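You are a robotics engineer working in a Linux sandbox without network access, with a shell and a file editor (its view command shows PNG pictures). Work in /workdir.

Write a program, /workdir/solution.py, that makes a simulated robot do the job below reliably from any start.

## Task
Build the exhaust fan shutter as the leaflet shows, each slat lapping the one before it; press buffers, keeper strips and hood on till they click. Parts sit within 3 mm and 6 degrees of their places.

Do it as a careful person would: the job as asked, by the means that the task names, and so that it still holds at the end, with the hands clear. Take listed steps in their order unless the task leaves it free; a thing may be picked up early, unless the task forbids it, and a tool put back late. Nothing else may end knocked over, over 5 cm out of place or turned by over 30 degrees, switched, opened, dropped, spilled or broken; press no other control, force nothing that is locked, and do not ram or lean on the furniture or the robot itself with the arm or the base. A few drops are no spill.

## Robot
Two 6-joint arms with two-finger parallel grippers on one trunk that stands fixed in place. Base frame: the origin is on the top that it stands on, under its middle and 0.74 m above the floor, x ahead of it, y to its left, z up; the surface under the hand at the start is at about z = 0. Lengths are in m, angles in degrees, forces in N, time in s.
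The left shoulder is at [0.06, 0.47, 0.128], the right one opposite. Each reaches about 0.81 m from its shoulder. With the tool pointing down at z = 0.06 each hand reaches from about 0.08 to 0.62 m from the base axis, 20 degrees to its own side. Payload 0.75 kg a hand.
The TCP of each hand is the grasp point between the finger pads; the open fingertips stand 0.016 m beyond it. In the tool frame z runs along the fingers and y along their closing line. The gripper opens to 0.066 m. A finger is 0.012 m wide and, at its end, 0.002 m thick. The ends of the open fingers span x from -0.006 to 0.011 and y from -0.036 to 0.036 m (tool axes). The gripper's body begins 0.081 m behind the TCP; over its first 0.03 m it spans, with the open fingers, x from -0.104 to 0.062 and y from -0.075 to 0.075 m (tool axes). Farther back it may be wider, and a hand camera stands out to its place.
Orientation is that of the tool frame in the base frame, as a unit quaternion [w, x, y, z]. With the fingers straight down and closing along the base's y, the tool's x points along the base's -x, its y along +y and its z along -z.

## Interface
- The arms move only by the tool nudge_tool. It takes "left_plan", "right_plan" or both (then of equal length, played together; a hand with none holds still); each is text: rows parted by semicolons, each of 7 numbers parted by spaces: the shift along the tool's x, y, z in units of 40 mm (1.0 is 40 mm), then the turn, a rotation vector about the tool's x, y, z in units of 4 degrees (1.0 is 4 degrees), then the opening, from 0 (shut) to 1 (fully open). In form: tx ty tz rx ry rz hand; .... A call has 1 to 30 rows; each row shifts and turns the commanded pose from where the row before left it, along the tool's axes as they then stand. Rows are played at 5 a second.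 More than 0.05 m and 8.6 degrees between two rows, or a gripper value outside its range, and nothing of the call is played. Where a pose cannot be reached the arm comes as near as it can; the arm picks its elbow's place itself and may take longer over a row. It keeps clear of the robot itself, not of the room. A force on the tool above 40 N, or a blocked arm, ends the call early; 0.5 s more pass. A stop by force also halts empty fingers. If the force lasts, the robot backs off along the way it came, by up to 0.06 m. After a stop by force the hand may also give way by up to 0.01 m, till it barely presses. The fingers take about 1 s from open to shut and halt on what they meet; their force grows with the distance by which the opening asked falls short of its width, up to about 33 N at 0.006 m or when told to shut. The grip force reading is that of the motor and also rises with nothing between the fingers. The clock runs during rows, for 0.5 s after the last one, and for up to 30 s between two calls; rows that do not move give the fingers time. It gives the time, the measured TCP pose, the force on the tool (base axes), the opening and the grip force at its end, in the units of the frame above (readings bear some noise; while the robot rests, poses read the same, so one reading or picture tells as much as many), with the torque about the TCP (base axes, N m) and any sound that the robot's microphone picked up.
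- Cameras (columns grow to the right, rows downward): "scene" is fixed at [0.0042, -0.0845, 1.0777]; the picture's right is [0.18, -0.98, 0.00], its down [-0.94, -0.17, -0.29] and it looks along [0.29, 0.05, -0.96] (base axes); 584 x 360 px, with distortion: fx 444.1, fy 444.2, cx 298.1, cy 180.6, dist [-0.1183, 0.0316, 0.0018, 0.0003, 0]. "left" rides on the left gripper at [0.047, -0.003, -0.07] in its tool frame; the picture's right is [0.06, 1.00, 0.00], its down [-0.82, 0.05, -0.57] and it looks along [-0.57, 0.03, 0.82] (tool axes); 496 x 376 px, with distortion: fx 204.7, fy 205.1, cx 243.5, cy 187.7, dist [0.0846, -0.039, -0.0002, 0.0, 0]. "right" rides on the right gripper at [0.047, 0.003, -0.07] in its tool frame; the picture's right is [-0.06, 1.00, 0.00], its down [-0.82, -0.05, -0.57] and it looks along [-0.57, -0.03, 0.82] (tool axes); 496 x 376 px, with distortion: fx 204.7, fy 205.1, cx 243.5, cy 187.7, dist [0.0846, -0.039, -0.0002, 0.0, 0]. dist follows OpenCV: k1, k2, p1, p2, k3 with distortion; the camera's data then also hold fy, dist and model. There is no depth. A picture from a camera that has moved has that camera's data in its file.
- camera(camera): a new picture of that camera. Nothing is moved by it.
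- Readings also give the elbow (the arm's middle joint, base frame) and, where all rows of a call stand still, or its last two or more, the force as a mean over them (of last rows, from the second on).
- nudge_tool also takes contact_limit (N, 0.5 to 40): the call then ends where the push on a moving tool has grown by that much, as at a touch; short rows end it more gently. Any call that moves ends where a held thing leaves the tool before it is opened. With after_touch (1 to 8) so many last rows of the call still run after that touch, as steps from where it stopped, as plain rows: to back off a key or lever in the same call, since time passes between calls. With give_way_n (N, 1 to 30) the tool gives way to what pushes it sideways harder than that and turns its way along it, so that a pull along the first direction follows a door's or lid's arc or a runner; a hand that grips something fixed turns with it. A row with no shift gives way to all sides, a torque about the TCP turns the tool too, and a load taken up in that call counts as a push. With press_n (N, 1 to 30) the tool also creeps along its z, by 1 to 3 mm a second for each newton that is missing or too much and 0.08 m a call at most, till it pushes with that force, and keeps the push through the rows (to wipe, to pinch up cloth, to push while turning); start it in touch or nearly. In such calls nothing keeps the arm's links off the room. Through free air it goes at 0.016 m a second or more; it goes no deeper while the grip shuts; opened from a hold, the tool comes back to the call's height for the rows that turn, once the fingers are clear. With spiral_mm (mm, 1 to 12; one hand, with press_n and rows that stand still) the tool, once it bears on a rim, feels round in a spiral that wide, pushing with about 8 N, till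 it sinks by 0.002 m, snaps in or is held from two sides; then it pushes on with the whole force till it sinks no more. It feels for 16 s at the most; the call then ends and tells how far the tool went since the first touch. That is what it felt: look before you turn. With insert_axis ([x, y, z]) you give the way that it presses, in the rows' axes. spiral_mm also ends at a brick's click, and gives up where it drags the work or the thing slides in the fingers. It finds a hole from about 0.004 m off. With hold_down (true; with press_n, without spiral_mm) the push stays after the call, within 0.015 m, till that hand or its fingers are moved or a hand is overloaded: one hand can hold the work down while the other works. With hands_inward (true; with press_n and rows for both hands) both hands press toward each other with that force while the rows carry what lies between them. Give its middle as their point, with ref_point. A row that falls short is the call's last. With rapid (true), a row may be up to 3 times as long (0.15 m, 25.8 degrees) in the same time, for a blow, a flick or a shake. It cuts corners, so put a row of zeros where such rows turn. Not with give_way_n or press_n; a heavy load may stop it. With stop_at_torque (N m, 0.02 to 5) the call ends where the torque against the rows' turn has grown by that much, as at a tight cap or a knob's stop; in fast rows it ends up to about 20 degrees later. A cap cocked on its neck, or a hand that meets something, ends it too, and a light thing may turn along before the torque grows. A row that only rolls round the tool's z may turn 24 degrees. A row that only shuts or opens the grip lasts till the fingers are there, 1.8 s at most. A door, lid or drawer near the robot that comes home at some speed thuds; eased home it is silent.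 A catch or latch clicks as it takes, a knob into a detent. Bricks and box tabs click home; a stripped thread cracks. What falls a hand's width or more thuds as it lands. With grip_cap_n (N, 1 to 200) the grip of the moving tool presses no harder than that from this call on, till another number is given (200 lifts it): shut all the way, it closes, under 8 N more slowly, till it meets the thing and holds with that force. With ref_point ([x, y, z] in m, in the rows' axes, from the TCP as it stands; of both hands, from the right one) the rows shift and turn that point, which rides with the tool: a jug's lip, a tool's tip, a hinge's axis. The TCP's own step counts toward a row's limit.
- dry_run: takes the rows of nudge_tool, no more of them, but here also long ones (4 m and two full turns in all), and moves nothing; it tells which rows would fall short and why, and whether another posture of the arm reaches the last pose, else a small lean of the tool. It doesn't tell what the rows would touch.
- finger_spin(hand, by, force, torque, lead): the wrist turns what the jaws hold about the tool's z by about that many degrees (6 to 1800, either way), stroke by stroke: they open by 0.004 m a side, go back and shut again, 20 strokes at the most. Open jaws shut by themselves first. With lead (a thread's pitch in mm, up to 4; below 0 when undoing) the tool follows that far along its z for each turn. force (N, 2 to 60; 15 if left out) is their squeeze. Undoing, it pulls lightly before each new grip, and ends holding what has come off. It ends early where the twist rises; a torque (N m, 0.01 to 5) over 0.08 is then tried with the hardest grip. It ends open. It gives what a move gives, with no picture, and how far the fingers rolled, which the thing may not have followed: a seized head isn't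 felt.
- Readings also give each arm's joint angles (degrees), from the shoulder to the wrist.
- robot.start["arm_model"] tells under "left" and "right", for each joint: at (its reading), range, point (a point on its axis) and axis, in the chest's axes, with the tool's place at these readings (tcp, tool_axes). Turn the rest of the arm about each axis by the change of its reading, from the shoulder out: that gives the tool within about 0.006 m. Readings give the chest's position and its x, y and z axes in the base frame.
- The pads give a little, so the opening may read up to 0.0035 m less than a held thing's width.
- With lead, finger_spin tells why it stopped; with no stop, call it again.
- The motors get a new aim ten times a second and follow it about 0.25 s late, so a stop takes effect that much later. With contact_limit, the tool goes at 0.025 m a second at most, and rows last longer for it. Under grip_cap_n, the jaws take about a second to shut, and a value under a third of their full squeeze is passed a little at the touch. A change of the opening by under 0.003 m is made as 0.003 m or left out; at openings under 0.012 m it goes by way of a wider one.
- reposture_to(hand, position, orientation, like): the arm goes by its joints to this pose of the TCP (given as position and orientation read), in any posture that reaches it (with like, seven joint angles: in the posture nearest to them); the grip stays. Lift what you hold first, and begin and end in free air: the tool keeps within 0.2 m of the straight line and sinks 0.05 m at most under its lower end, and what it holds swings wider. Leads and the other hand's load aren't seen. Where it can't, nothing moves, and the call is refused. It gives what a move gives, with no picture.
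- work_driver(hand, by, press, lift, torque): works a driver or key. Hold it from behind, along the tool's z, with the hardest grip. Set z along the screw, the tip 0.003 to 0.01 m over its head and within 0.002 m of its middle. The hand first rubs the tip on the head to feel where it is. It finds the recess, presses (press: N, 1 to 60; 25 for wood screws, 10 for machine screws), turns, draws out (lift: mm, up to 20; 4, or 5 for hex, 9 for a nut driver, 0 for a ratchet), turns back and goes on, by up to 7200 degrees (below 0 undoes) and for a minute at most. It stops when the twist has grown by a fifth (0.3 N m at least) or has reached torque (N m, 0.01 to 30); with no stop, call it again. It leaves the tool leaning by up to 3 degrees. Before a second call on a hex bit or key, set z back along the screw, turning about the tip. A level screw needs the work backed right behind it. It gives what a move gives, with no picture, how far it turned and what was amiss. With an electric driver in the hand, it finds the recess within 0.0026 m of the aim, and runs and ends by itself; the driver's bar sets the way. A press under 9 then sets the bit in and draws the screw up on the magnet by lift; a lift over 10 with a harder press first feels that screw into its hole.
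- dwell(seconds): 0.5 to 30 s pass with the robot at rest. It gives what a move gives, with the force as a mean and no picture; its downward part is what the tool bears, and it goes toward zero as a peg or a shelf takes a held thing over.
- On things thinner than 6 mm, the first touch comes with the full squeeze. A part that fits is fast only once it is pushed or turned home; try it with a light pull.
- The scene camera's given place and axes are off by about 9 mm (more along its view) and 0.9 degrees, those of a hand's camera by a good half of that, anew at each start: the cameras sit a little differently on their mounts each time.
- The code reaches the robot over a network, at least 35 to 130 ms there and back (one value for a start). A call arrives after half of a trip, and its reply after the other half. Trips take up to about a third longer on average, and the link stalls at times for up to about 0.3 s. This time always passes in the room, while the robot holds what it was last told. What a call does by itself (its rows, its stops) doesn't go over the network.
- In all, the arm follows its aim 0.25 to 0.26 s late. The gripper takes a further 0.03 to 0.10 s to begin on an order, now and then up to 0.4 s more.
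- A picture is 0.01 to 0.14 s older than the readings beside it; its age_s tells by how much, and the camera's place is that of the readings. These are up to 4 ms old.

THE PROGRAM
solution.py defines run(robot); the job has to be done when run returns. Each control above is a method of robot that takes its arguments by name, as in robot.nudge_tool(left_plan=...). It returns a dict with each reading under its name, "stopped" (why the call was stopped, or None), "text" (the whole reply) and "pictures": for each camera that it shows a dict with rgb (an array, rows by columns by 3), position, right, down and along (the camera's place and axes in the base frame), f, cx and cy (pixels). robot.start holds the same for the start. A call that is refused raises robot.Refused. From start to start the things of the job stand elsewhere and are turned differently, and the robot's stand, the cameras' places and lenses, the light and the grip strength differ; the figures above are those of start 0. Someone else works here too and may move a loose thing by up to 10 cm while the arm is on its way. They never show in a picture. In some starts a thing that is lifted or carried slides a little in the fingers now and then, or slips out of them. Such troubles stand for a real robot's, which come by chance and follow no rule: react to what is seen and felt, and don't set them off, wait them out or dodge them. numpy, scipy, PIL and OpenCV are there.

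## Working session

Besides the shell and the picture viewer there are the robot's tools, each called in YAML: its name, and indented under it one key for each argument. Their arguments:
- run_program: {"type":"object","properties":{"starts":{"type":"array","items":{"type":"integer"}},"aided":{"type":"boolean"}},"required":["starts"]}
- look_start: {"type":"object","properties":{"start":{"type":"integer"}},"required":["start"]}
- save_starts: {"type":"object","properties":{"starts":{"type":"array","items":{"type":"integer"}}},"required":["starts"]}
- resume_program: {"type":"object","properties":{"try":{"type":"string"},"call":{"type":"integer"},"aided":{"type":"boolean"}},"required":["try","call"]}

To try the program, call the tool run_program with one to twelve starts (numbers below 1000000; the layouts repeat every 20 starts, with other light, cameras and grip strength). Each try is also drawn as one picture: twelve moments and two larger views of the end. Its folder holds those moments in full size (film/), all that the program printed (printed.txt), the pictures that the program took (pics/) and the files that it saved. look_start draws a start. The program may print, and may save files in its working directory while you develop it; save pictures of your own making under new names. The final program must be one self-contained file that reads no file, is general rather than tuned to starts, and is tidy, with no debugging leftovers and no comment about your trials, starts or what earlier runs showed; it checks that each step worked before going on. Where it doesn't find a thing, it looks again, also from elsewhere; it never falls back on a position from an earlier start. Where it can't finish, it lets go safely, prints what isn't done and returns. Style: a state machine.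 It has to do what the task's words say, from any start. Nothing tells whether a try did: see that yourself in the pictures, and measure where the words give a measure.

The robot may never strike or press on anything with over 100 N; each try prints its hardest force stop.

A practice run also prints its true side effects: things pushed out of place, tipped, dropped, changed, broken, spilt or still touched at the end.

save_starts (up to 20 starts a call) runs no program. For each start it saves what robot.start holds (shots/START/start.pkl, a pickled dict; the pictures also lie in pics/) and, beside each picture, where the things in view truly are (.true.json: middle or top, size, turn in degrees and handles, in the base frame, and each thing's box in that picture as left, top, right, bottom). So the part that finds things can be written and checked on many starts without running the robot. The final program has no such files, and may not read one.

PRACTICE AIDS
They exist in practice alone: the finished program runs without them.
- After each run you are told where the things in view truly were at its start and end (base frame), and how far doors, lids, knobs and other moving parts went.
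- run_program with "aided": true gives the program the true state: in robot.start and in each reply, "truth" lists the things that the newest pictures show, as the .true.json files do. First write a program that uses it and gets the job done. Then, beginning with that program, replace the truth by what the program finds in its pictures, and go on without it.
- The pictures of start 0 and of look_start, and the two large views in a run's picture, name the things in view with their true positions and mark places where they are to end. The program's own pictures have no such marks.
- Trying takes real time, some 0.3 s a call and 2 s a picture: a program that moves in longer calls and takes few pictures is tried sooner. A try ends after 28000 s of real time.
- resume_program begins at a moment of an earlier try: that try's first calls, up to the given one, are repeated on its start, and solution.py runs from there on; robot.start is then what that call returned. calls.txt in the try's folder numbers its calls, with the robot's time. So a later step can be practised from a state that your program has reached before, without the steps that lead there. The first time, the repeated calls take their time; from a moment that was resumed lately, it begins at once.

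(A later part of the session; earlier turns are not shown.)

```bash
cd /workdir; cat src/shape.py src/view.py src/parts.py
```

```text
from src.geom import *


def prism(axis, low, high, profile, tint):
    """A convex profile, given in the two axes that follow `axis`, drawn out along it. Lengths are in mm."""
    profile = np.array(profile, float)
    n = len(profile)
    corners = np.zeros((2 * n, 3))
    corners[:, [(axis + 1) % 3, (axis + 2) % 3]] = np.tile(profile, (2, 1))
    corners[:, axis] = np.repeat(sorted((low, high)), n)
    corners *= MM
    along, i = np.eye(3)[axis], np.arange(n)
    normals = unit(np.cross(corners[(i + 1) % n] - corners[i], along))
    normals *= np.sign(((corners[i] - corners.mean(0)) * normals).sum(1))[:, None]
    normals = np.vstack([normals, -along, along])
    edges = np.vstack([np.c_[i, (i + 1) % n, i, [n] * n], np.c_[n + i, n + (i + 1) % n, i, [n + 1] * n],
                       np.c_[i, n + i, i, (i - 1) % n]])
    return SimpleNamespace(corners=corners, normals=normals, levels=(corners @ normals.T).max(0), edges=edges, tint=tint)


def box(x0, x1, y0, y1, z0, z1, tint):
    return prism(2, z0, z1, [(x0, y0), (x1, y0), (x1, y1), (x0, y1)], tint)


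def rod(axis, low, high, a, b, radius, tint, sides=12):
    around = np.arange(sides) * 2 * np.pi / sides
    radius *= (1 + 1 / np.cos(np.pi / sides)) / 2
    return prism(axis, low, high, np.c_[a + radius * np.cos(around), b + radius * np.sin(around)], tint)


def moved(solid, T):
    corners, normals = apply(T, solid.corners), solid.normals @ T[:3, :3].T
    return SimpleNamespace(corners=corners, normals=normals, levels=(corners @ normals.T).max(0), edges=solid.edges, tint=solid.tint)


class Shape:
    """A thing's form as a union of convex solids, with what is needed to foretell its edges in a picture."""

    def __init__(self, solids, spacing=4.0):
        self.spacing = spacing
        faces = max(len(s.levels) for s in solids)
        self.tint = solids[0].tint
        self.tints = np.array([s.tint for s in solids] + [""])
        self.normals = np.array([np.resize(s.normals, (faces, 3)) for s in solids])
        self.levels = np.array([np.resize(s.levels, faces) for s in solids])
        self.corners = np.vstack([s.corners for s in solids])
        self.low = np.array([s.corners.min(0) for s in solids])
        self.high = np.array([s.corners.max(0) for s in solids])
        self.heads, self.tails = (np.vstack([s.corners[s.edges[:, k]] for s in solids]) for k in (0, 1))
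        self.faces = [np.vstack([s.normals[s.edges[:, k]] for s in solids]) for k in (2, 3)]
        self.owner = np.concatenate([[i] * len(s.edges) for i, s in enumerate(solids)])

    def clearance(self, points):
        """Roughly how far outside the shape each point lies; below zero inside it."""
        near = np.all((self.low < points.max(0) + 0.01) & (self.high > points.min(0) - 0.01), 1)
        if not near.any():
            return np.full(len(points), 0.01)
        return (self.normals[near] @ points.T - self.levels[near, :, None]).max(1).min(0)

    def cast(self, eye, rays, shrink=0.0):
        """For each ray: how far along it the shape is met, which solid is met, and the normal there."""
        with np.errstate(all="ignore"):
            a, b = (self.low + min(shrink, 0) - eye) / rays[:, None], (self.high - min(shrink, 0) - eye) / rays[:, None]
            ray, solid = np.nonzero(np.minimum(a, b).max(2) <= np.maximum(a, b).min(2))
            slope = np.einsum("nkj,nj->nk", self.normals[solid], rays[ray])
            reach = (self.levels - shrink - self.normals @ eye)[solid] / slope
        enter = np.where(slope < 0, reach, -np.inf)
        face, enter, leave = enter.argmax(1), enter.max(1), np.where(slope >= 0, reach, np.inf).min(1)
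        hits = np.nonzero((enter < leave) & (enter > 0))[0]
        hits = hits[np.argsort(-enter[hits])]
        depth, met, normal = np.full(len(rays), 9.0), np.full(len(rays), -1), np.zeros((len(rays), 3))
        depth[ray[hits]], met[ray[hits]] = enter[hits], solid[hits]
        normal[ray[hits]] = self.normals[solid[hits], face[hits]]
        return depth, met, normal

    def edges(self, eye, spacing):
        """Points on the edges that show from `eye`, about `spacing` radians apart.

        Returns the points, the way across each edge (one radian long, outward at a rim), and whether it is a rim:
        a place where the shape's own tint ends."""
        front = [((eye - self.heads) * n).sum(1) > 0 for n in self.faces]
        sharp = (self.faces[0] * self.faces[1]).sum(1) < 0.8
        edge = np.nonzero((front[0] != front[1]) | (front[0] & front[1] & sharp))[0]
        span, sight = self.tails - self.heads, (self.tails + self.heads) / 2 - eye
        length = (np.linalg.norm(np.cross(span, sight), axis=1) / (sight * sight).sum(1))[edge]
        count = np.floor(length / spacing + edge * 0.618 % 1).astype(int)
        edge = np.repeat(edge, count)
        share = (np.arange(len(edge)) - np.repeat(np.cumsum(count) - count, count) + 0.5) / np.repeat(count, count)
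        points = self.heads[edge] + span[edge] * share[:, None]
        rays = points - eye
        across = unit(np.cross(rays, span[edge])) * np.linalg.norm(rays, axis=1)[:, None]
        sides = [rays - 0.003 * across, rays + 0.003 * across]
        (depth0, met0, normal0), (depth1, met1, normal1) = (self.cast(eye, s) for s in sides)
        step = np.abs(((sides[0] * depth0[:, None] - sides[1] * depth1[:, None]) * normal0).sum(1)) > 1.2 * MM
        tint0, tint1 = self.tints[met0], self.tints[met1]
        shows = (self.cast(eye, rays, 0.05 * MM)[0] > 0.998) & ((met0 == self.owner[edge]) | (met1 == self.owner[edge]))
        shows &= ((normal0 * normal1).sum(1) < 0.8) | step | (tint0 != tint1)
        rim = (tint0 == self.tint) != (tint1 == self.tint)
        across[tint0 != self.tint] *= -1
        self.last = (edge[shows], share[shows])  #DEV
        return points[shows], across[shows], rim[shows]
from src.shape import *

MAT_COLOUR = np.array([105.0, 120.0, 98.0])


def ramp(x, zero, one):
    return np.clip((x - zero) / (one - zero), 0, 1)


def colour_gain(rgb):
    """The factors that bring a camera's colours to those in which the tints below are given."""
    pixels = cv2.blur(rgb, (3, 3))[::3, ::3].reshape(-1, 3) + 1.0
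    red, blue = np.log(pixels[:, 0] / pixels[:, 1]), np.log(pixels[:, 2] / pixels[:, 1])
    mat = (red < -0.05) & (red > -0.28) & (blue < -0.05) & (blue > -0.35) & (pixels[:, 1] > 60)
    return MAT_COLOUR / np.median(pixels[mat], 0) if mat.sum() > 300 else np.ones(3)


def leverage(jac):
    """Weights, 1 on average, that let a few short edges count as much as many long ones."""
    weight = np.ones(len(jac))
    for _ in range(2):
        share = ((jac @ np.linalg.inv((jac.T * weight) @ jac / len(jac) + 0.5 * np.eye(6))) * jac).sum(1) + 1e-6
        weight = np.clip(weight * share / (weight * share).mean(), 0.2, 8)
    return weight / weight.mean()


def worth(fit):
    """How well a fit explains its picture: about 0.9 where it is the right one."""
    return 0 if fit is None else (2 * fit.match + fit.weakest + fit.colour - 0.01 * fit.strain ** 2) / 4


class View:
    """One picture of a hand's camera. Points and poses here are in the camera's own axes."""

    def __init__(self, picture, gain):
        self.rgb = picture["rgb"]
        self.focal = np.array([picture["f"], picture["fy"]])
        self.centre = np.array([picture["cx"], picture["cy"]]) - 0.5
        self.dist = np.array(picture["dist"], float)
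        self.image = cv2.GaussianBlur((self.rgb * gain).astype(np.float32), (0, 0), 0.6)
        self.free = np.zeros(self.rgb.shape[:2], np.uint8)
        self.free[3:-3, 3:-3] = 1
        self.maps, self.stance = {}, None

    @property
    def camera(self):
        """The camera's pose in the base frame, as well as it is known by now."""
        return self.stance.body.camera(self.stance.q)

    def project(self, points):
        x, y = (points[..., k] / np.maximum(points[..., 2], 1e-4) for k in (0, 1))
        r2 = np.minimum(x * x + y * y, 2.8)
        k1, k2, p1, p2, k3 = self.dist
        gain = 1 + r2 * (k1 + r2 * (k2 + r2 * k3)) + 2 * p1 * np.clip(y, -2, 2) + 2 * p2 * np.clip(x, -2, 2)
        pixels = np.stack([x * gain + p2 * r2, y * gain + p1 * r2], -1) * self.focal + self.centre
        return np.where(points[..., 2:] > 0.005, np.clip(pixels, -5000, 5000), -5000)

    def rays(self, pixels):
        K = np.array([[self.focal[0], 0, self.centre[0]], [0, self.focal[1], self.centre[1]], [0, 0, 1]])
        flat = cv2.undistortPointsIter(np.array(pixels, float).reshape(-1, 1, 2), K, self.dist, None, None, (3, 30, 1e-9))
        return np.c_[flat[:, 0], np.ones(len(flat))]

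    def hide(self, outline):
        points = np.linspace(outline, np.roll(outline, -1, 0), 4, endpoint=False, axis=1).reshape(-1, 3)
        cv2.fillPoly(self.free, [np.round(self.project(points)).astype(np.int32)], 0)

    def hide_round(self, points):
        if points[:, 2].min() > 0.01:
            cv2.fillConvexPoly(self.free, cv2.convexHull(np.round(self.project(points)).astype(np.int32)), 0)

    @staticmethod
    def read(image, pixels, method=cv2.INTER_LINEAR):
        if pixels.size == 0:
            return np.zeros(pixels.shape[:-1] + image.shape[2:])
        grid = pixels.astype(np.float32).reshape(len(pixels), -1, 2)
        return cv2.remap(image, grid, None, method).reshape(pixels.shape[:-1] + image.shape[2:])

    def shows(self, pixels):
        return self.read(self.free, pixels, cv2.INTER_NEAREST) > 0

    def tint(self, name, blur=0.0):
        """How well each pixel fits a tint, from 0 to 1."""
        if (name, blur) not in self.maps:
            r, g, b = np.moveaxis(self.image, 2, 0)
            red, blue = np.log((r + 8) / (g + 8)), np.log((b + 8) / (g + 8))
            if blur:
                found = cv2.GaussianBlur(self.tint(name), (0, 0), blur)
            elif name == "pale":
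                found = ramp(red, -0.07, -0.02) * ramp(red, 0.19, 0.13) * ramp(g, 50, 75) * ramp(blue, -0.42, -0.32)
            elif name == "dark":
                found = ramp(red, 0.2, 0.13) * ramp(g, 170, 130) * ramp(blue, -0.22, -0.15)
                found = ramp(red, -0.10, -0.05) * np.maximum(found, ramp(g, 45, 32) * ramp(red, 0.7, 0.55))
            elif name == "black":
                found = ramp(g, 75, 50)
            elif name == "green":
                found = ramp(red, -0.24, -0.36)
            elif name == "mat":
                found = ramp(red, -0.03, -0.07) * ramp(red, -0.32, -0.26) * ramp(g, 30, 45)
            elif name == "red":
                found = ramp(red, 0.5, 0.8) * ramp(red + blue, 0.1, 0.35)
            else:
                found = ramp(red, 0.12, 0.18) * ramp(red, 0.62, 0.52) * ramp(blue, -0.25, -0.33)
            self.maps[name, blur] = found.astype(np.float32)
        return self.maps[name, blur]

    def edges(self, shape, T, blockers, spacing):
        """The edge points of a shape at T that no blocker hides, in its own axes. A blocker with no place rides on the shape."""
        points, across, rim = shape.edges(inv(T)[:3, 3], spacing / self.focal[0])
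        seen = self.shows(self.project(apply(T, points)))
        for other, place in blockers:
            place = T if place is None else place
            eye = inv(place)[:3, 3]
            seen &= other.cast(eye, apply(inv(place) @ T, points) - eye, -0.7 * MM)[0] > 1
        return points[seen], across[seen] / self.focal[0], rim[seen]

    def search(self, shape, T, spread, blockers, rng):
        """A few shifts of T, drawn within the covariance `spread`, at which the rims part the tint from the rest."""
        points, across, rim = self.edges(shape, T, blockers, shape.spacing)
        if rim.sum() < 8:
            return []
        root = np.linalg.cholesky(spread + 1e-12 * np.eye(6))
        jac = self.jacobian(T, points[rim], across[rim])[0] @ root
        picks = np.searchsorted(np.cumsum(leverage(jac)), (np.arange(90) + 0.5) / 90 * len(jac))
        points, across, jac = points[rim][picks] @ T[:3, :3].T, across[rim][picks] @ T[:3, :3].T, jac[picks]
        draws = rng.normal(size=(1500, 6)) * rng.uniform(0.3, 1.5, (1500, 1))
        for blur in (4.0, 3.0, 2.0, 1.2, 1.2):
            shifts = draws @ root.T
            turned = Rotation.from_rotvec(shifts[:, 3:]).as_matrix().transpose(0, 2, 1)
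            inner, outer = (self.project((points + s * (blur + 0.5) * across) @ turned + (T[:3, 3] + shifts[:, None, :3]))
                            for s in (-1, 1))
            image = self.tint(shape.tint, blur * 0.7)
            contrast = (self.read(image, inner) - self.read(image, outer)) * (self.shows(inner) & self.shows(outer))
            best = np.argsort(0.006 * (draws ** 2).sum(1) - contrast.mean(1))
            kept = []
            for draw in draws[best[:150]]:
                if all(np.abs(jac @ (draw - other)).mean() > 0.7 * blur for other in kept) and len(kept) < 10:
                    kept.append(draw)
            local = np.linalg.cholesky(np.linalg.inv(jac.T @ jac / len(jac) / (0.6 * blur) ** 2 + 6 * np.eye(6)))
            draws = np.vstack([kept] + [k + rng.normal(size=(n, 6)) @ local.T * rng.uniform(0.3, 1, (n, 1))
                                        for k, n in zip(kept, (200, 120, 80) + (40,) * 7)])
        return [root @ draw for draw in kept[:3]]

    def jacobian(self, T, points, across):
        """How each edge moves across itself (px) as T is nudged; also its pixels and its normals there."""
        at = apply(T, points)
        pixels = self.project(at)
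        along = unit(self.project(at + 1e-4 * unit(np.cross(at, across @ T[:3, :3].T))) - pixels)
        normals = along[:, ::-1] * (1, -1)
        normals *= np.sign(((self.project(at + across @ T[:3, :3].T) - pixels) * normals).sum(1))[:, None]
        slope = np.stack([((self.project(at + 1e-5 * axis) - pixels) * normals).sum(1) / 1e-5 for axis in (X, Y, Z)], 1)
        return np.c_[slope, np.cross(at - T[:3, 3], slope)], pixels, normals

    def steps(self, pixels, normals, rim, tint, reach):
        """Where along each normal the colour makes a step, and how likely each step is the edge sought."""
        offsets = np.arange(-reach - 1, reach + 1.01, 0.5)
        line = pixels[:, None] + normals[:, None] * offsets[:, None]
        colours = sum(self.read(self.image, line + k * normals[:, None, ::-1] * (1, -1), cv2.INTER_CUBIC) for k in (-1, 0, 1)) / 3
        slope = np.linalg.norm(colours[:, 2:] - colours[:, :-2], axis=2)
        before, here, after = slope[:, :-2], slope[:, 1:-1], slope[:, 2:]
        peak = (here > before) & (here >= after) & self.shows(line[:, 2:-2])
        where = offsets[2:-2] + peak * 0.25 * (before - after) / np.minimum(before - 2 * here + after, -1e-6)
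        weight = peak * ramp(here / (colours[:, 2:-2].mean(2) + 40), 0.025, 0.11)
        inside = self.read(self.tint(tint), line[:, 2:-2] - 1.8 * normals[:, None])
        return where, weight * np.where(rim[:, None], 0.15 + 0.85 * inside, 1)

    def refine(self, shape, T0, spread, blockers, shift):
        """Pulls the shape's edges, from T0 nudged by `shift`, onto the picture's."""
        T, prior = nudged(T0, shift), np.linalg.inv(spread + 1e-12 * np.eye(6))
        scale = np.repeat([3 * MM, np.radians(3)], 3)
        for widths in ((2.5, 2.0, 1.5, 1.2), (1.2, 1.0, 0.8, 0.8)):
            points, across, rim = self.edges(shape, T, blockers, shape.spacing)
            if len(points) < 8:
                return None
            jac, pixels, normals = self.jacobian(T, points, across)
            where, weight = self.steps(pixels, normals, rim, shape.tint, 2 * widths[0] + 1)
            worth = leverage(jac * scale) * np.where(rim, 1, 0.6)
            step, pull = np.zeros(6), prior @ gap(T0, T)
            for width in widths:
                like = weight * np.exp(-0.5 * ((where - (jac @ step)[:, None]) / width) ** 2)
                total = like.sum(1)
                found, trust = (like * where).sum(1) / (total + 1e-9), total / (total + 0.15)
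                weighted = jac.T * trust * worth / max(1, len(jac) / 50) / (0.6 * width) ** 2
                step = np.linalg.solve(weighted @ jac + prior, weighted @ found + pull)
            alone = step + np.linalg.solve(weighted @ jac + 0.02 * prior, weighted @ (found - jac @ step))
            T, measured = nudged(T, step), nudged(T, alone)
        miss, worth = gap(T, T0), worth / worth.sum()
        close = np.minimum(1.15 * trust, 1) * np.exp(-0.5 * ((found - jac @ step) / 1.2) ** 2)
        inside = self.read(self.tint(shape.tint), pixels + normals * (jac @ step - 1.5)[:, None])
        slack = 0.3 * np.diag(scale ** -2)
        weakest = eigh((jac.T * worth * close) @ jac + slack, (jac.T * worth) @ jac + slack, eigvals_only=True)[0]
        return SimpleNamespace(T=T, measured=measured, information=weighted @ jac, count=len(jac), match=worth @ close,
                               weakest=weakest, colour=(worth * rim) @ inside / (worth @ rim + 1e-9),
                               strain=np.sqrt(miss @ prior @ miss))

    def fit(self, shape, T, spread, blockers=(), enough=0.0):
        """The pose near T, within the covariance `spread`, at which the shape best explains the picture; or None.

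        While the best fit is not worth `enough`, it starts again from a little way to each side."""
        shifts = [np.zeros(6)]
        if np.sqrt(np.trace(spread[:3, :3]) + 0.08 ** 2 * np.trace(spread[3:, 3:])) / T[2, 3] * self.focal[0] > 2:
            shifts += self.search(shape, T, spread, blockers, np.random.default_rng(0))
        best = max((self.refine(shape, T, spread, blockers, shift) for shift in shifts), key=worth)
        for reach in (2 * MM, 4 * MM):
            if best and worth(best) < enough:
                shifts = [gap(best.T, T) + side * reach * spread[k] / spread[k, k] for k in (0, 1) for side in (-1, 1)]
                best = max([best] + [self.refine(shape, T, spread, blockers, shift) for shift in shifts], key=worth)
        return best
from src.world import *

# The parts, in mm. Each has x along its length and z up; the frame has y from the sill to the head.
POCKETS = -46.3 + 28.1 * np.arange(5)
WALL_TOP = 34
BOARD_TOP = 9 * MM


def frame_solids():
    solids = [box(-70.1, 70.1, -96, -70.2, 1.5, 19, "pale"), box(-70.1, 70.1, 74.1, 96, 1.5, WALL_TOP, "pale")]
    for s in (-1, 1):
        solids += [box(82.2 * s, 90.1 * s, -96, 96, 1.5, WALL_TOP, "pale"), box(90.1 * s, 106 * s, -96, 96, 1.5, 3.9, "pale"),
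                   box(70.1 * s, 82.2 * s, -96, 96, 1.5, 25.7, "pale"), box(63.4 * s, 70.1 * s, -70.2, 74.1, 1.5, 3.6, "pale")]
        starts = [[(y + 4.9, WALL_TOP), (y + 3, 29.7), (y + 3, 25.7)] for y in np.r_[-99, POCKETS]]
        ends = [[(y - 3, 25.7), (y - 3, 29.7), (y - 4.9, WALL_TOP)] for y in POCKETS] + [[(96, 25.7), (96, WALL_TOP)]]
        solids += [prism(0, 70.1 * s, 82.2 * s, a + b, "pale") for a, b in zip(starts, ends)]
        solids += [rod(2, WALL_TOP, 43.2, x * s, y, 2.65, "pale") for x, y in ((81, -80.1), (81, 80.1), (45, 86.1))]
        solids += [rod(2, 19, 26.3, 40 * s, -79.3, 2.3, "pale")] + [rod(2, 3.9, 4, 98.1 * s, y, 2.8, "black") for y in (-80, 80)]
    return solids


def rectangle(y0, y1, z0, z1):
    return [(0, y, z) for y in (y0, y1) for z in (z0, z1)]


def placed(x, y, z, R=None):
    return pose(R, np.array([x, y, z]) * MM)


def handle(section, offsets, clear, R=np.eye(3), bite=1.5):
    """Where a part can be gripped: its cross-section, how far from its middle, how far the fingertips stay off its foot,
    and how far past its widest place they go at the least."""
    return SimpleNamespace(section=np.array(section) @ R.T * MM, axis=R[:, 0], offsets=np.array(offsets) * MM, clear=clear * MM,
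                           bite=bite * MM)


class Kind:
    """A kind of part.

    rests: the ways in which it can lie, each with how unusual that is; wobble: by how many degrees it may lie off a rest
    (roll, pitch); twins: turns that change nothing about it; ends: its points that have to meet the frame; entry: the
    height over its seat at which they first can; play: how far off they may then be; pegs: the places on its top that are
    pressed; pins: its black points."""

    def __init__(self, name, solids, spacing, handles, rests, wobble, twins, ends, entry=0, play=0.9, pegs=(), pins=()):
        self.name, self.solids, self.shape, self.handles = name, solids, Shape(solids, spacing), handles
        self.rests, self.wobble, self.twins, self.entry = rests, wobble, [pose(R) for R in twins], entry * MM
        self.play = play
        self.ends, self.pegs, self.pins = (np.reshape(points, (-1, 3)) * MM for points in (ends, pegs, pins))
        low, high = self.shape.corners.min(0), self.shape.corners.max(0)
        self.middle, self.size = (low + high) / 2, high - low
        self.corners = np.array(list(itertools.product(*zip(low, high))))

    def outline(self, margin):
        return self.corners + margin * np.sign(self.corners - self.middle)


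def rolls(*ways):
    return [(turn(Z, yaw) @ turn(X, roll), odd) for roll, odd in ways for yaw in (0, 180)]


SAME = [np.eye(3)]
HALF_TURN = [np.eye(3), turn(Z, 180)]
FRAME = Kind(
    "frame", frame_solids(), 4.0,
    handles=[handle(rectangle(74.1, 96, 0, WALL_TOP), [0, 20, -20], 11)]
    + [handle(rectangle(70.1, 90.1, 0, WALL_TOP), [0], 11, turn(Z, yaw)) for yaw in (-90, 90)],
    rests=[(turn(Z, yaw), 0) for yaw in (0, 90, 180, 270)], wobble=(1.5, 1.5), twins=SAME, ends=[(0, 90, 0), (0, -90, 0)])
SCREEN = Kind(
    "insect screen",
    [box(61 * s, 68.6 * s, -70.7, 70.7, 0, 4, "green") for s in (-1, 1)] + [box(-61, 61, 63 * s, 70.7 * s, 0, 4, "green") for s in (-1, 1)]
    + [box(-61, 61, -5.85, 5.85, 3.5, 16, "green"), box(-61, 61, -63, 63, 3, 3.5, "mesh")], 4.0,
    handles=[handle(rectangle(-6, 6, 4, 16), [18], 2.5)],
    rests=[(turn(Z, yaw), 0) for yaw in (0, 90)], wobble=(4, 4), twins=HALF_TURN, ends=[(68, 70, 0), (-68, -70, 0)], entry=30, play=1.4)
BUFFER_BODY = rod(2, 0.12, 11.88, 0, 0, 5.88, "red", 16)
BUFFER = Kind(
    "buffer", [BUFFER_BODY], 1.5,
    handles=[handle(BUFFER_BODY.corners / MM @ R, offsets, clear, R)
             for R, offsets, clear in [(turn(Z, yaw), [0], 3.3) for yaw in range(0, 180, 20)] + [(turn(Y, 90), [0, 2.5, -2.5], 1.8)]],
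    rests=[(np.eye(3), 0)] + [(turn(Z, yaw) @ turn(Y, 90), 0.02) for yaw in range(0, 180, 45)], wobble=(0.5, 0.5),
    twins=[turn(Z, yaw) for yaw in range(0, 360, 30)], ends=[(0, 0, 0)], entry=7.5, pegs=[(0, 0, 12)])
SLAT = Kind(
    "slat", [box(-68.7, 68.7, -18.4, 16.4, -3.1, -1.3, "pale"), box(-68.7, 68.7, -18.4, -16.9, -1.3, 7, "pale"),
             rod(0, -68.7, 68.7, 15.4, -4.3, 2.95, "grey")] + [rod(0, 68.7 * s, 80.5 * s, 15.4, -4.3, 2.25, "black") for s in (-1, 1)], 3.0,
    handles=[handle([(0, -18.4, -3.1), (0, 15.4, -7.3), (0, 18.4, -4.3), (0, -18.4, 7)], [28, 36, 20], 2.2)],
    rests=rolls((0, 0), (165, 0.15)), wobble=(6, 4), twins=SAME, ends=[(80, 15.4, -4.3), (-80, 15.4, -4.3)], entry=7, play=1.3,
    pins=[(75, 15.4, -4.3), (-75, 15.4, -4.3)])
KEEPER = Kind(
    "keeper strip", [box(-88, 88, -8.95, 8.95, 0, 12, "dark")] + [rod(2, 12, 12.1, 80.2 * s, 0, 3.6, "black") for s in (-1, 1)], 3.0,
    handles=[handle(rectangle(-9, 9, 0, 12), [38, 46, 18, 10], 3)],
    rests=[(np.eye(3), 0)] + rolls((90, 0.1)), wobble=(5, 4), twins=HALF_TURN, ends=[(80, 0, 0), (-80, 0, 0)], entry=9,
    pegs=[(72, 0, 12), (-72, 0, 12)])
HOOD = Kind(
    "hood", [box(-69, 69, -9, 9, 0, 9.8, "pale"), box(-69, 69, 5.75, 8.9, 9.8, 22.9, "pale"),
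             prism(0, -69, 69, [(8.9, 22.9), (1.4, 36), (-1.75, 36), (5.75, 22.9)], "pale")]
    + [rod(2, z, z + 0.1, 45 * s, 0, 3.45, "black") for s in (-1, 1) for z in (-0.1, 9.8)], 3.0,
    handles=[handle([(0, y, z) for y, z in ((-9, 0), (9, 0), (8.9, 22.9), (1.4, 36), (-1.75, 36), (-9, 9.8))], [24, 34, 14, 46], 3, bite=3.5)],
    rests=rolls((0, 0), (98, 0), (118, 0), (-100, 0.05)), wobble=(8, 4), twins=SAME, ends=[(45, 0, 0), (-45, 0, 0)], entry=9,
    pegs=[(45, 0, 36), (-45, 0, 36)])


def slat_pose(pocket, height, roll):
    return placed(0, pocket, height, turn(X, -roll)) @ placed(0, -15.4, 4.3)


def seat(kind, T, release=None):
    """A part's place in the frame's axes, and the pose at which the fingers let go of it."""
    return SimpleNamespace(kind=kind, T=T, release=T if release is None else release)


# In the leaflet's order.
SEATS = ([seat(SCREEN, placed(0, 1.95, 3.8))] + [seat(BUFFER, placed(x, -79.3, 19)) for x in (40, -40)]
         + [seat(SLAT, slat_pose(y, 28, 4), slat_pose(y, 30.5, 6)) for y in POCKETS]
         + [seat(KEEPER, placed(x, 0, WALL_TOP, turn(Z, 90))) for x in (81, -81)] + [seat(HOOD, placed(0, 86.1, WALL_TOP))])
```

```bash
cd /workdir; cat src/hand.py src/seek.py src/scene.py
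```

```text
from src.parts import *

# The joints stick until their command leads them by this much; the shoulder's share grows with its load.
DEAD_BAND = np.radians([0.14, 0.135, 0.42, 0.18, 0.22, 0.15])
STIFFNESS = np.array([340.0, 340, 340, 110, 110, 110])
JOINT_NOISE = np.radians([0.06, 0.1, 0.12, 0.1, 0.12, 0.12])
WAIST_LIMIT = 76.3
LEAN_TOLERANCE = np.radians(2.2)
TOUCH = 9.0
FINGERTIPS = np.array([[0.004, 0, TIP]])


class Trouble(Exception):
    """A step did not go as it should."""


def finger_points(opening):
    """Points on the fingers, in the tool's axes."""
    rings = [(16, (-1, 4, 9), (0, 2.3)), (11, (-2.8, 10), (0.5, 4.3)), (6, (-4.5, 11), (1, 6.3)), (-4, (-8, 13), (2, 10.4)),
             (-14, (-12, 15), (3, 14.4)), (-35, (-20, 21), (23,))]
    return np.array([(x, side * (y + opening / 2 / MM), z) for z, xs, ys in rings for x in xs for y in ys for side in (-1, 1)]) * MM


# Points on the gripper's body and its camera, in the tool's axes.
BODY_POINTS = np.array([(x, y, z) for x in (-104, -20, 62) for y in range(-75, 76, 25) for z in (-81, -130)]
                       + [(66, y, -62) for y in (-22, 22)] + [(x, y, -52) for x in (-28, 32) for y in (-55, 55)]
                       + [(x, y, -220) for x in (-45, 45) for y in (-45, 45)]) * MM


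class Hand(Body):
    """One arm: moves its fingers to true poses, in spite of the friction in its joints."""

    def __init__(self, robot, side):
        super().__init__(robot.start, side)
        self.robot, self.reply = robot, robot.start
        self.q = self.joints(self.reply)
        self.command, self.sent, self.band = self.q.copy(), self.q.copy(), DEAD_BAND.copy()
        self.opening = FULL_OPENING
        self.clicks = 0
        self.mirror = np.array([1, np.sign(self.shoulder[1]), 1])
        self.find_fingers(self.reply["pictures"][side])
        self.blank = self.view(self.reply["pictures"][side], self.reply)

    @property
    def T(self):
        return self.tool(self.q)

    @property
    def width(self):
        return self.reply[self.side + "_gripper_width"]

    @property
    def force(self):
        return np.array(self.reply[self.side + "_wrist_force"])

    @property
    def shoulder(self):
        return self.chain.points[1]

    def call(self, control, **arguments):
        """Uses one of the robot's controls, and counts the clicks that are heard meanwhile; a pop undoes one."""
        try:
            reply = getattr(self.robot, control)(**arguments)
        except self.robot.Refused as refusal:
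            raise Trouble(f"{control} was refused: {refusal}") from refusal
        heard = " ".join(line for line in reply["text"].splitlines() if "heard" in line)
        self.clicks += heard.count("snap") + heard.count("click") - heard.count("pop")
        return reply

    def look(self):
        return self.view(self.call("camera", camera=self.side)["pictures"][self.side], self.reply)

    def joints_for(self, T, near=None):
        """The readings at which the fingers are truly at T, or None if that is not well within reach."""
        base, hand = self.ends(self.errors)
        goal = inv(base) @ T @ inv(hand)
        wrist = goal[:3, 3] - 0.2 * goal[:3, 2] - self.shoulder
        if np.linalg.norm(wrist) > 0.594 or np.linalg.norm(wrist[:2]) < 0.1:
            return None
        q = near
        if near is None:
            q, home = self.chain.zero.copy(), self.chain.points[4] - self.shoulder
            q[0] += (np.arctan2(wrist[1], wrist[0]) - np.arctan2(home[1], home[0])) * self.chain.axes[0, 2]
            now, _, axes = self.chain.links(q)
            q[5] += rotvec(goal[:3, :3] @ now[:3, :3].T) @ axes[5]
        q = self.chain.inverse(goal, q)
        if q is None:
            return None
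        q = q - self.offsets(q, self.errors)
        if near is None:
            q[5] = (q[5] + np.pi) % (2 * np.pi) - np.pi
        low, high = self.chain.range.T
        return q if np.all((q > low + 0.04) & (q < high - 0.04)) and abs(np.degrees(q[0])) < WAIST_LIMIT else None

    def strain(self, *poses):
        """How awkward some poses are for the arm: 0 if all are easy, infinite if one is out of reach."""
        worst = 0
        for T in poses:
            q = self.joints_for(T)
            if q is None:
                return np.inf
            degrees = np.abs(np.degrees(q))
            waist = ramp(degrees[0], 68, 75) + 6 * ramp(degrees[0], 74, WAIST_LIMIT)
            worst = max(worst, waist + ramp(degrees[2], 48, 30) + ramp(degrees[4], 35, 15) + ramp(degrees[5], 150, 173))
        return worst

    def path(self, q, T, step):
        """Joint angles along the straight way from q to T, eased at both ends."""
        end = self.joints_for(T)
        if end is None:
            raise Trouble("a pose is out of reach")
        start = self.tool(q)
        count = max(np.linalg.norm(T[:3, 3] - start[:3, 3]) / step, np.abs(end - q).max() / np.radians(9) * min(2, 0.035 / step))
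        count = int(count * 1.15) + 2
        pace = np.minimum(np.minimum(np.arange(count) + 1, count - np.arange(count)), 3)
        way, near = [], q
        for share in np.cumsum(pace) / pace.sum():
            blend = q + (end - q) * share
            near = self.joints_for(pose(self.tool(blend)[:3, :3], start[:3, 3] + (T[:3, 3] - start[:3, 3]) * share), near)
            way.append(blend if near is None else near)
            near = way[-1]
        return way

    def way(self, poses, step=0.035):
        way = []
        for T in poses:
            if T is poses[-1] or np.abs(gap(T, self.tool(way[-1] if way else self.q))).max() > 2 * MM:
                way += self.path(way[-1] if way else self.q, T, step)
        return way

    def bands(self, q):
        load = abs(self.chain.weight_torque(q)[1])
        return self.band * (1, max(load, 2), 1, 1, 1, 1)

    def play(self, commands):
        """Sends joint commands as rows."""
        rows, aim = [], self.chain.forward(self.command)
        for command in commands:
            whole = gap(self.chain.forward(command), aim)
            count = int(max(np.linalg.norm(whole[:3]) / 0.048, np.linalg.norm(whole[3:]) / np.radians(8.4))) + 1
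            for _ in range(count):
                local = both(aim[:3, :3].T) @ whole / count
                rows.append(np.r_[local[:3] / 0.04, np.degrees(local[3:]) / 4, self.opening / FULL_OPENING])
                aim = nudged(aim, whole / count)
        self.command = self.sent = commands[-1]
        for first in range(0, len(rows), 30):
            plan = "; ".join(" ".join(f"{value:.6f}" for value in row) for row in rows[first:first + 30])
            self.reply = self.call("nudge_tool", **{self.side + "_plan": plan})
            self.q = self.joints(self.reply)
            if self.reply["stopped"] or "out of reach" in self.reply["text"]:
                self.command = self.q.copy()
                raise Trouble(f"the {self.side} arm was stopped: {self.reply['stopped'] or 'out of reach'}")

    def follow(self, way, free=True):
        """Leads the joints along a way. In free air, what they then lag by corrects the model of their friction."""
        commands, command, reached, sense = [], self.command, self.q, np.zeros(6)
        before, slack = self.q, self.command - self.q
        for q in way:
            moves = np.abs(q - reached) > np.radians(0.04)
            sense = np.where(moves, np.sign(q - reached), sense)
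            command, reached = np.where(moves, q + sense * self.bands(q), command), np.where(moves, q, reached)
            commands.append(command)
        self.play(commands)
        if free:
            short = (reached - self.q) * sense
            stuck = (sense != 0) & (np.abs(self.q - before) < np.radians(0.04))
            self.command = self.command - sense * np.where(stuck, short + np.radians(0.03), 0.7 * short)
            reverse = (slack * sense < -0.5 * self.bands(self.q)) & (np.abs(way[-1] - before).max() < np.radians(4))
            self.band = np.clip(self.band * (1 + 0.15 * reverse * short / self.bands(self.q)), 0.6 * DEAD_BAND, 1.5 * DEAD_BAND)

    def move(self, T, step, free=True):
        self.follow(self.path(self.q, T, step), free)

    def back_off(self, distance):
        """Draws the fingers back along themselves, or as nearly so as the arm reaches."""
        ways = [distance * unit(way + swerve * self.mirror) for swerve in (0, 0.3 * X, 0.3 * Y) for way in (-self.T[:3, 2], Z)]
        self.move(min((pose(p=way) @ self.T for way in ways), key=lambda T: self.strain(T) == np.inf), step=distance / 4)

    def settle(self, T, points, tolerance, tries=8):
        """Creeps to T until some points of the tool are within (level, upright) mm of where T puts them, or rest on something."""
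        scale = np.tile(1 / (np.array(tolerance)[[0, 0, 1]] * MM), len(points))
        for _ in range(tries):
            now = self.T
            miss = (apply(T, points) - apply(now, points)).ravel() * scale
            lean = gap(T, now)[3:] / LEAN_TOLERANCE
            if max(np.abs(miss).max(), np.abs(lean).max()) < 1 or self.force[2] > TOUCH and miss[2::3].mean() < 1:
                break
            J = self.chain.jacobian(self.q)
            J = np.vstack([np.vstack([J[:3] - skew(p) @ J[3:] for p in points @ now[:3, :3].T]) * scale[:, None], J[3:] / LEAN_TOLERANCE])
            miss, best = np.r_[miss, lean], None
            lead = (self.command - self.q) / self.bands(self.q)
            for chosen in itertools.product((0, 1), repeat=6):
                chosen = np.array(chosen, bool)
                step = np.linalg.solve((J * chosen).T @ (J * chosen) + np.eye(6) * 1e3, (J * chosen).T @ miss)
                noise = JOINT_NOISE * chosen * (1.5 - 0.5 * np.clip(lead * np.sign(step), -1, 1))
                cost = ((J @ step - miss) ** 2).sum() + 0.3 * ((J * noise) ** 2).sum()
                if np.abs(step).max() > np.radians(0.05) and (best is None or cost < best[0]):
                    best = cost, step
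            if best is None:
                break
            self.follow([self.q + best[1]] * 2, free=self.force[2] < TOUCH)

    def lower(self, T, points, level, stride=3 * MM, up=Z):
        """Creeps down to T, holding some points of the tool on their lines. Returns by how much it was kept short."""
        free, stalls, lead = self.force[2], 0, 0
        short = (apply(self.T, points) - apply(T, points)).mean(0) @ up
        for _ in range(int(short / stride) + 6):
            if short < 0.7 * MM:
                break
            self.settle(pose(p=max(0, short - stride) * up) @ T, points, (level, 0.6), 1)
            before, short = short, (apply(self.T, points) - apply(T, points)).mean(0) @ up
            stalls = stalls + 1 if before - short < 0.3 * min(before, stride) else 0
            lead = lead + self.sent - self.command if stalls else 0
            note("      lower", short * 1e3, gap(self.T, T) * np.repeat([1e3, 57.3], 3), "F", self.force)  #DEV
            if self.force[2] - free > (TOUCH, 5, 2, -np.inf)[stalls]:
                break
        self.command = self.command + lead
        return short

    def push(self, force, rows=4):
        """Bears with a force (base axes) on what the tool touches."""
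        goal = self.q + self.chain.jacobian(self.q)[:3].T @ force / STIFFNESS
        self.play([self.command + (goal - self.command) * min(1, (k + 1) / (rows - 1)) for k in range(rows)])

    def relax(self, rest=0):
        self.push(-rest * Z, 2)

    def grip(self, opening):
        self.opening = float(np.clip(opening, 0, FULL_OPENING))
        self.play([self.command] * 3)
from src.hand import *

TABLE = np.array([[0.05, -0.64], [0.70, 0.64]])
UNSEEN = 0.25


def grid(low, high, cell):
    return np.stack(np.meshgrid(*(np.arange(a, b, cell) for a, b in zip(low, high)), indexing="ij"), -1)


def tint_at(view, tint, spots, level, blur=0.0):
    """A tint as the view shows it at some spots of a level, and which of them it shows at all."""
    points = np.concatenate([spots, np.full(spots.shape[:-1] + (1,), level)], -1)
    camera = view.camera
    pixels = view.project(apply(inv(camera), points))
    steep = np.linalg.norm(spots - camera[:2, 3], axis=-1) < 1.5 * (camera[2, 3] - level)
    return view.read(view.tint(tint, blur), pixels), view.shows(pixels) & steep


def templates(shape, cell):
    """For each yaw, a filter that answers to the shape's tint within its outline from above, and to none around it."""
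    middle = (shape.corners.min(0) + shape.corners.max(0)) / 2
    half = int((np.linalg.norm(np.ptp(shape.corners, axis=0)[:2]) / 2 + 0.02) / cell)
    spots = grid([-half, -half], [half + 1, half + 1], 1) * cell + middle[:2]
    met = shape.cast(5 * Z, np.c_[spots.reshape(-1, 2), np.full(spots[..., 0].size, -5)])[1]
    inside = (shape.tints[met] == shape.tint).reshape(spots.shape[:2])
    away = cv2.distanceTransform((~inside).astype(np.uint8), cv2.DIST_L2, 3) * cell
    around = (away > 0.004) & (away < 0.018)
    kernel = (inside / inside.sum() - around / around.sum()).astype(np.float32)
    return [(yaw, cv2.warpAffine(kernel, cv2.getRotationMatrix2D((half, half), yaw, 1), kernel.shape))
            for yaw in (np.arange(0, 180, 6.0) if half * cell > 0.04 else [0.0])]


def leads(view, kind, near=None):
    """Spots at which a view has something of a kind's tint and outline, the likeliest first."""
    cell, level = (2 * MM if kind is BUFFER else 3 * MM), 0.007 + kind.size[2] / 2
    spots = grid(*(TABLE if near is None else (near[:2] - 0.24, near[:2] + 0.24)), cell)
    tint, seen = tint_at(view, kind.shape.tint, spots, level)
    tint = np.where(seen, tint, UNSEEN).astype(np.float32)
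    yaws, kernels = zip(*templates(kind.shape, cell))
    scores = np.array([cv2.GaussianBlur(cv2.filter2D(tint, -1, kernel), (0, 0), 0.8) for kernel in kernels])
    best, found = scores.max(0), []
    if near is not None:
        best[np.linalg.norm(spots - near[:2], axis=2) > 0.12] = 0
    while len(found) < 8 and best.max() > 0.27:
        at = np.unravel_index(best.argmax(), best.shape)
        lead = SimpleNamespace(kind=kind, score=best[at], point=np.r_[spots[at], level], yaw=yaws[scores[:, at[0], at[1]].argmax()])
        local = (spots - spots[at]) @ turn(Z, lead.yaw)[:2, :2]
        best[np.all(np.abs(local) < kind.size[:2] * (0.75, 0.5) + 0.006, 2)] = 0
        found.append(lead)
    return found


def merit(view, kind, fit):
    """A fit's worth, less something if the part's pins are not where it puts them."""
    if fit is None:
        return 0
    pixels = view.project(apply(fit.T, kind.pins))
    black = view.read(view.tint("black"), pixels)[view.shows(pixels)]
    return worth(fit) - 0.15 * np.sum(1 - black) / max(len(black), 1)


def unlike(kind, A, B):
    """Whether two rests of a kind differ by more than a fit can make up for."""
    return kind is not BUFFER and np.linalg.norm(rotvec(A.T @ B)) > np.radians(35)


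def resting(kind, R, middle, shift, lax=1):
    """The place of a part that lies about as R turns it, with its middle known to `shift` mm; `lax` times as loosely as usual."""
    if kind is FRAME:
        return Place(pose(R, middle * (1, 1, 0)), spread(shift, 0.2, 0.05, 4))
    doubt = spread(shift, shift, 1, 15 if kind is BUFFER else 4)
    across = unit(np.cross(Z, R[:, 0] + 1e-3 * R[:, 2]))
    axes = np.c_[np.cross(across, Z), across]
    doubt[3:, 3:] += axes @ np.diag((lax * np.radians(kind.wobble)) ** 2) @ axes.T
    return Place(pose(R, middle - R @ kind.middle), doubt)


def try_rest(world, view, kind, point, R, blockers, lax):
    """Fits a kind, turned by R, at the point of a lead."""
    camera = view.camera
    ray = (point - camera[:3, 3]) / (camera[2, 3] - point[2])
    middle = point + ray * (point[2] - (kind is not FRAME) * 0.007 - np.ptp(kind.shape.corners @ R[2]) / 2)
    T, cov = world.expect(view, resting(kind, R, middle, 1, lax))
    ray = camera[:3, :3].T @ ray
    sideways = 1.5 * MM if kind is BUFFER else 4 * MM
    cov = block_diag(lax * sideways ** 2 * np.eye(3) + (lax * 9 * MM) ** 2 * np.outer(ray, ray), cov[3:, 3:])
    return view.fit(kind.shape, T, cov, blockers)


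def hollowness(view, T, end):
    """How much darker than its rim the middle of one end face of a buffer at T is."""
    around = np.linspace(0, 2 * np.pi, 12, endpoint=False)
    rings = np.array([np.c_[r * np.cos(around), r * np.sin(around), np.full(12, 6 + 6 * end)] for r in (1.0, 4.2)]) * MM
    middle, rim = np.median(view.read(view.image, view.project(apply(T, rings)))[..., 0], 1)
    return np.log((rim + 8) / (middle + 8))
from src.seek import *

CELL = 2.5 * MM
MAT_TOP = 1.5 * MM
CLUTTER_TOP = 0.022
LEAFLET_LEAN = 0.4
FRAME_BULK = Shape([box(-109, 109, -99, 99, 0, 6, ""), box(-93, 93, -99, 99, 0, 44, "")])
# The camera's pole and the arms' own feet: x, y, radius and height.
POSTS = np.array([(0, 0, 0.06, 1.0), (0.06, 0.47, 0.075, 0.2), (0.06, -0.47, 0.075, 0.2)])


class Scene:
    """What is known of the table: the frame with the parts seated in it, the bare ground and the leaflet."""

    def __init__(self, world):
        self.world, self.frame, self.frame_misses = world, None, 0
        self.seated, self.riders, self.assembly = [], [], FRAME.shape
        self.spots = grid(*TABLE, CELL)
        self.mat, self.board, self.paper, self.screen = np.zeros((4,) + self.spots.shape[:2], np.float32)
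        self.leaflet_foot = np.full(self.spots.shape[1], 9.0)

    def add_seated(self, kind, T):
        self.seated.append((kind, T))
        solids = [moved(solid, at) for part, at in self.seated for solid in part.solids]
        self.riders, self.assembly = [(Shape(solids), None)], Shape(FRAME.solids + solids)

    @property
    def frame_lost(self):
        return self.frame_misses > 1

    def over_frame(self, points, margin=0.0):
        if self.frame is None:
            return np.zeros(points.shape[:-1], bool)
        local = (points[..., :2] - self.frame.T[:2, 3]) @ self.frame.T[:2, :2]
        return np.all(np.abs(local) < FRAME.size[:2] / 2 + margin, -1)

    def chart(self, view):
        """Notes where a view shows bare mat, bare board, paper and the screen. What earlier views showed there fades."""
        for layer, tint, level in ((self.mat, "mat", MAT_TOP), (self.board, "wood", BOARD_TOP), (self.paper, "pale", 0),
                                   (self.screen, "green", 0.02)):
            found, seen = tint_at(view, tint, self.spots, level)
            if layer is self.screen:
                found = cv2.morphologyEx(cv2.medianBlur(found * seen, 3), cv2.MORPH_CLOSE, np.ones((27, 27)))
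            if self.frame:
                near = seen & self.over_frame(self.spots, 0.07)
                eye, *spots = apply(inv(self.frame.T), np.vstack([view.camera[:3, 3], np.insert(self.spots[near], 2, level, 1)]))
                seen[near] = FRAME_BULK.cast(eye, np.reshape(spots, (-1, 3)) - eye)[0] > 1
            layer[seen] = np.maximum(0.7 * layer, found)[seen]
            layer[self.over_frame(self.spots, 3 * MM)] = tint == "mat"

    def chart_anew(self, views):
        for layer in (self.mat, self.board, self.paper, self.screen):
            layer[:] = 0
        for view in views:
            self.chart(view)
        sheet = cv2.blur(self.paper * (np.maximum(self.mat, self.board) < 0.5), (9, 9)) > 0.35
        sheet = cv2.morphologyEx(sheet.astype(np.uint8), cv2.MORPH_CLOSE, np.ones((9, 9)))
        sheet = cv2.morphologyEx(sheet, cv2.MORPH_OPEN, np.ones((33, 49)))
        self.leaflet_foot = minimum_filter1d(np.where(sheet.any(0), self.spots[sheet.argmax(0), 0, 0], 9), 9)

    def cells(self, points):
        return tuple(np.clip(np.round((points[:, :2] - TABLE[0]) / CELL).astype(int), 0, np.array(self.mat.shape) - 1).T)

    def ground(self, points, clutter=CLUTTER_TOP):
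        """The height of what lies under some points, the frame left aside; `clutter` where no bare ground was seen."""
        mat, board, screen = (ramp(layer[self.cells(points)], 0.15, 0.45) for layer in (self.mat, self.board, self.screen))
        return np.maximum(board * BOARD_TOP + (1 - board) * (1 - mat) * clutter, screen * CLUTTER_TOP)

    def open_space(self):
        """How far each cell is from the boards and the screen."""
        taken = cv2.morphologyEx((np.maximum(self.board, self.screen) > 0.4).astype(np.uint8), cv2.MORPH_OPEN, np.ones((3, 3)))
        return (cv2.distanceTransform(1 - taken, cv2.DIST_L2, 5) - cv2.distanceTransform(taken, cv2.DIST_L2, 5)) * CELL

    def elbow_room(self, points):
        """How far points stay from the tall things."""
        leaflet = self.leaflet_foot[self.cells(points)[1]] + LEAFLET_LEAN * points[:, 2] - points[:, 0] - 0.01
        posts = np.maximum(np.linalg.norm(points[:, None, :2] - POSTS[:, :2], axis=2) - POSTS[:, 2], points[:, 2:] - POSTS[:, 3])
        return np.minimum(leaflet, posts.min(1))

    def room(self, points, clutter=CLUTTER_TOP):
        """How far points stay from everything."""
        room = points[:, 2] - self.ground(points, clutter)
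        near = self.over_frame(points, 0.01)
        if near.any():
            built = self.assembly.clearance(apply(inv(self.frame.T), points[near]))
            room[near] = np.minimum(room[near], np.maximum(built, points[near, 2] - FRAME.size[2] - 0.03))
        return np.minimum(room, self.elbow_room(points))

    def blockers(self, view, kind):
        """What may hide a thing of this kind in a view."""
        return self.riders if kind is FRAME else [(self.assembly, inv(view.camera) @ self.frame.T)]

    def is_loose(self, lead):
        """Whether a lead can be anything but the leaflet, the frame or a part that is seated in it."""
        if self.elbow_room(lead.point[None])[0] < (0.05 if lead.kind is FRAME else -0.01):
            return False
        if lead.kind is FRAME or not self.over_frame(lead.point):
            return True
        seats = [(self.frame.T @ T)[:2, 3] for kind, T in self.seated if kind is lead.kind]
        return lead.kind.shape.tint != "pale" and all(np.linalg.norm(lead.point[:2] - seat) > 0.025 for seat in seats)

    def find(self, view, kind, place, blockers):
        T, cov = self.world.expect(view, place)
        fit = view.fit(kind.shape, T, 2 * cov, self.blockers(view, kind) + list(blockers), 0.76)
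        note("  sight", kind.name, view, kind, fit, T)  #DEV
        return fit if fit and fit.count >= 25 else None

    def sight(self, view, kind, place, least=0.68, blockers=()):
        """Looks for a thing at its place in a view, and learns from it. Tells whether it was there."""
        fit = self.find(view, kind, place, blockers)
        if worth(fit) > least:
            self.world.add(view, place, fit)
        return worth(fit) > least

    def sight_frame(self, view, blockers=()):
        """Finds the frame in a view, close by or a little way off."""
        best = 0.57, None, None
        for shift in (0, 8, 20):
            place = Place(self.frame.T, spread(shift, 0.2, 0.05, shift / 2)) if shift else self.frame
            fit = self.find(view, FRAME, place, blockers)
            best = max(best, (worth(fit) - 0.03 * bool(shift) - 0.004 * shift, place, fit), key=lambda option: option[0])
            if best[0] > 0.7:
                break
        _, place, fit = best
        self.frame_misses = 0 if fit else self.frame_misses + 1
        if fit:
            self.frame = place
            self.world.add(view, place, fit)
        return bool(fit)

    def touch_frame(self):
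        """The frame has been touched and may have crept."""
        self.frame = Place(pose(turn(Z, heading(self.frame.T)), self.frame.T[:3, 3] * (1, 1, 0)), spread(2, 0.2, 0.05, 1))
```

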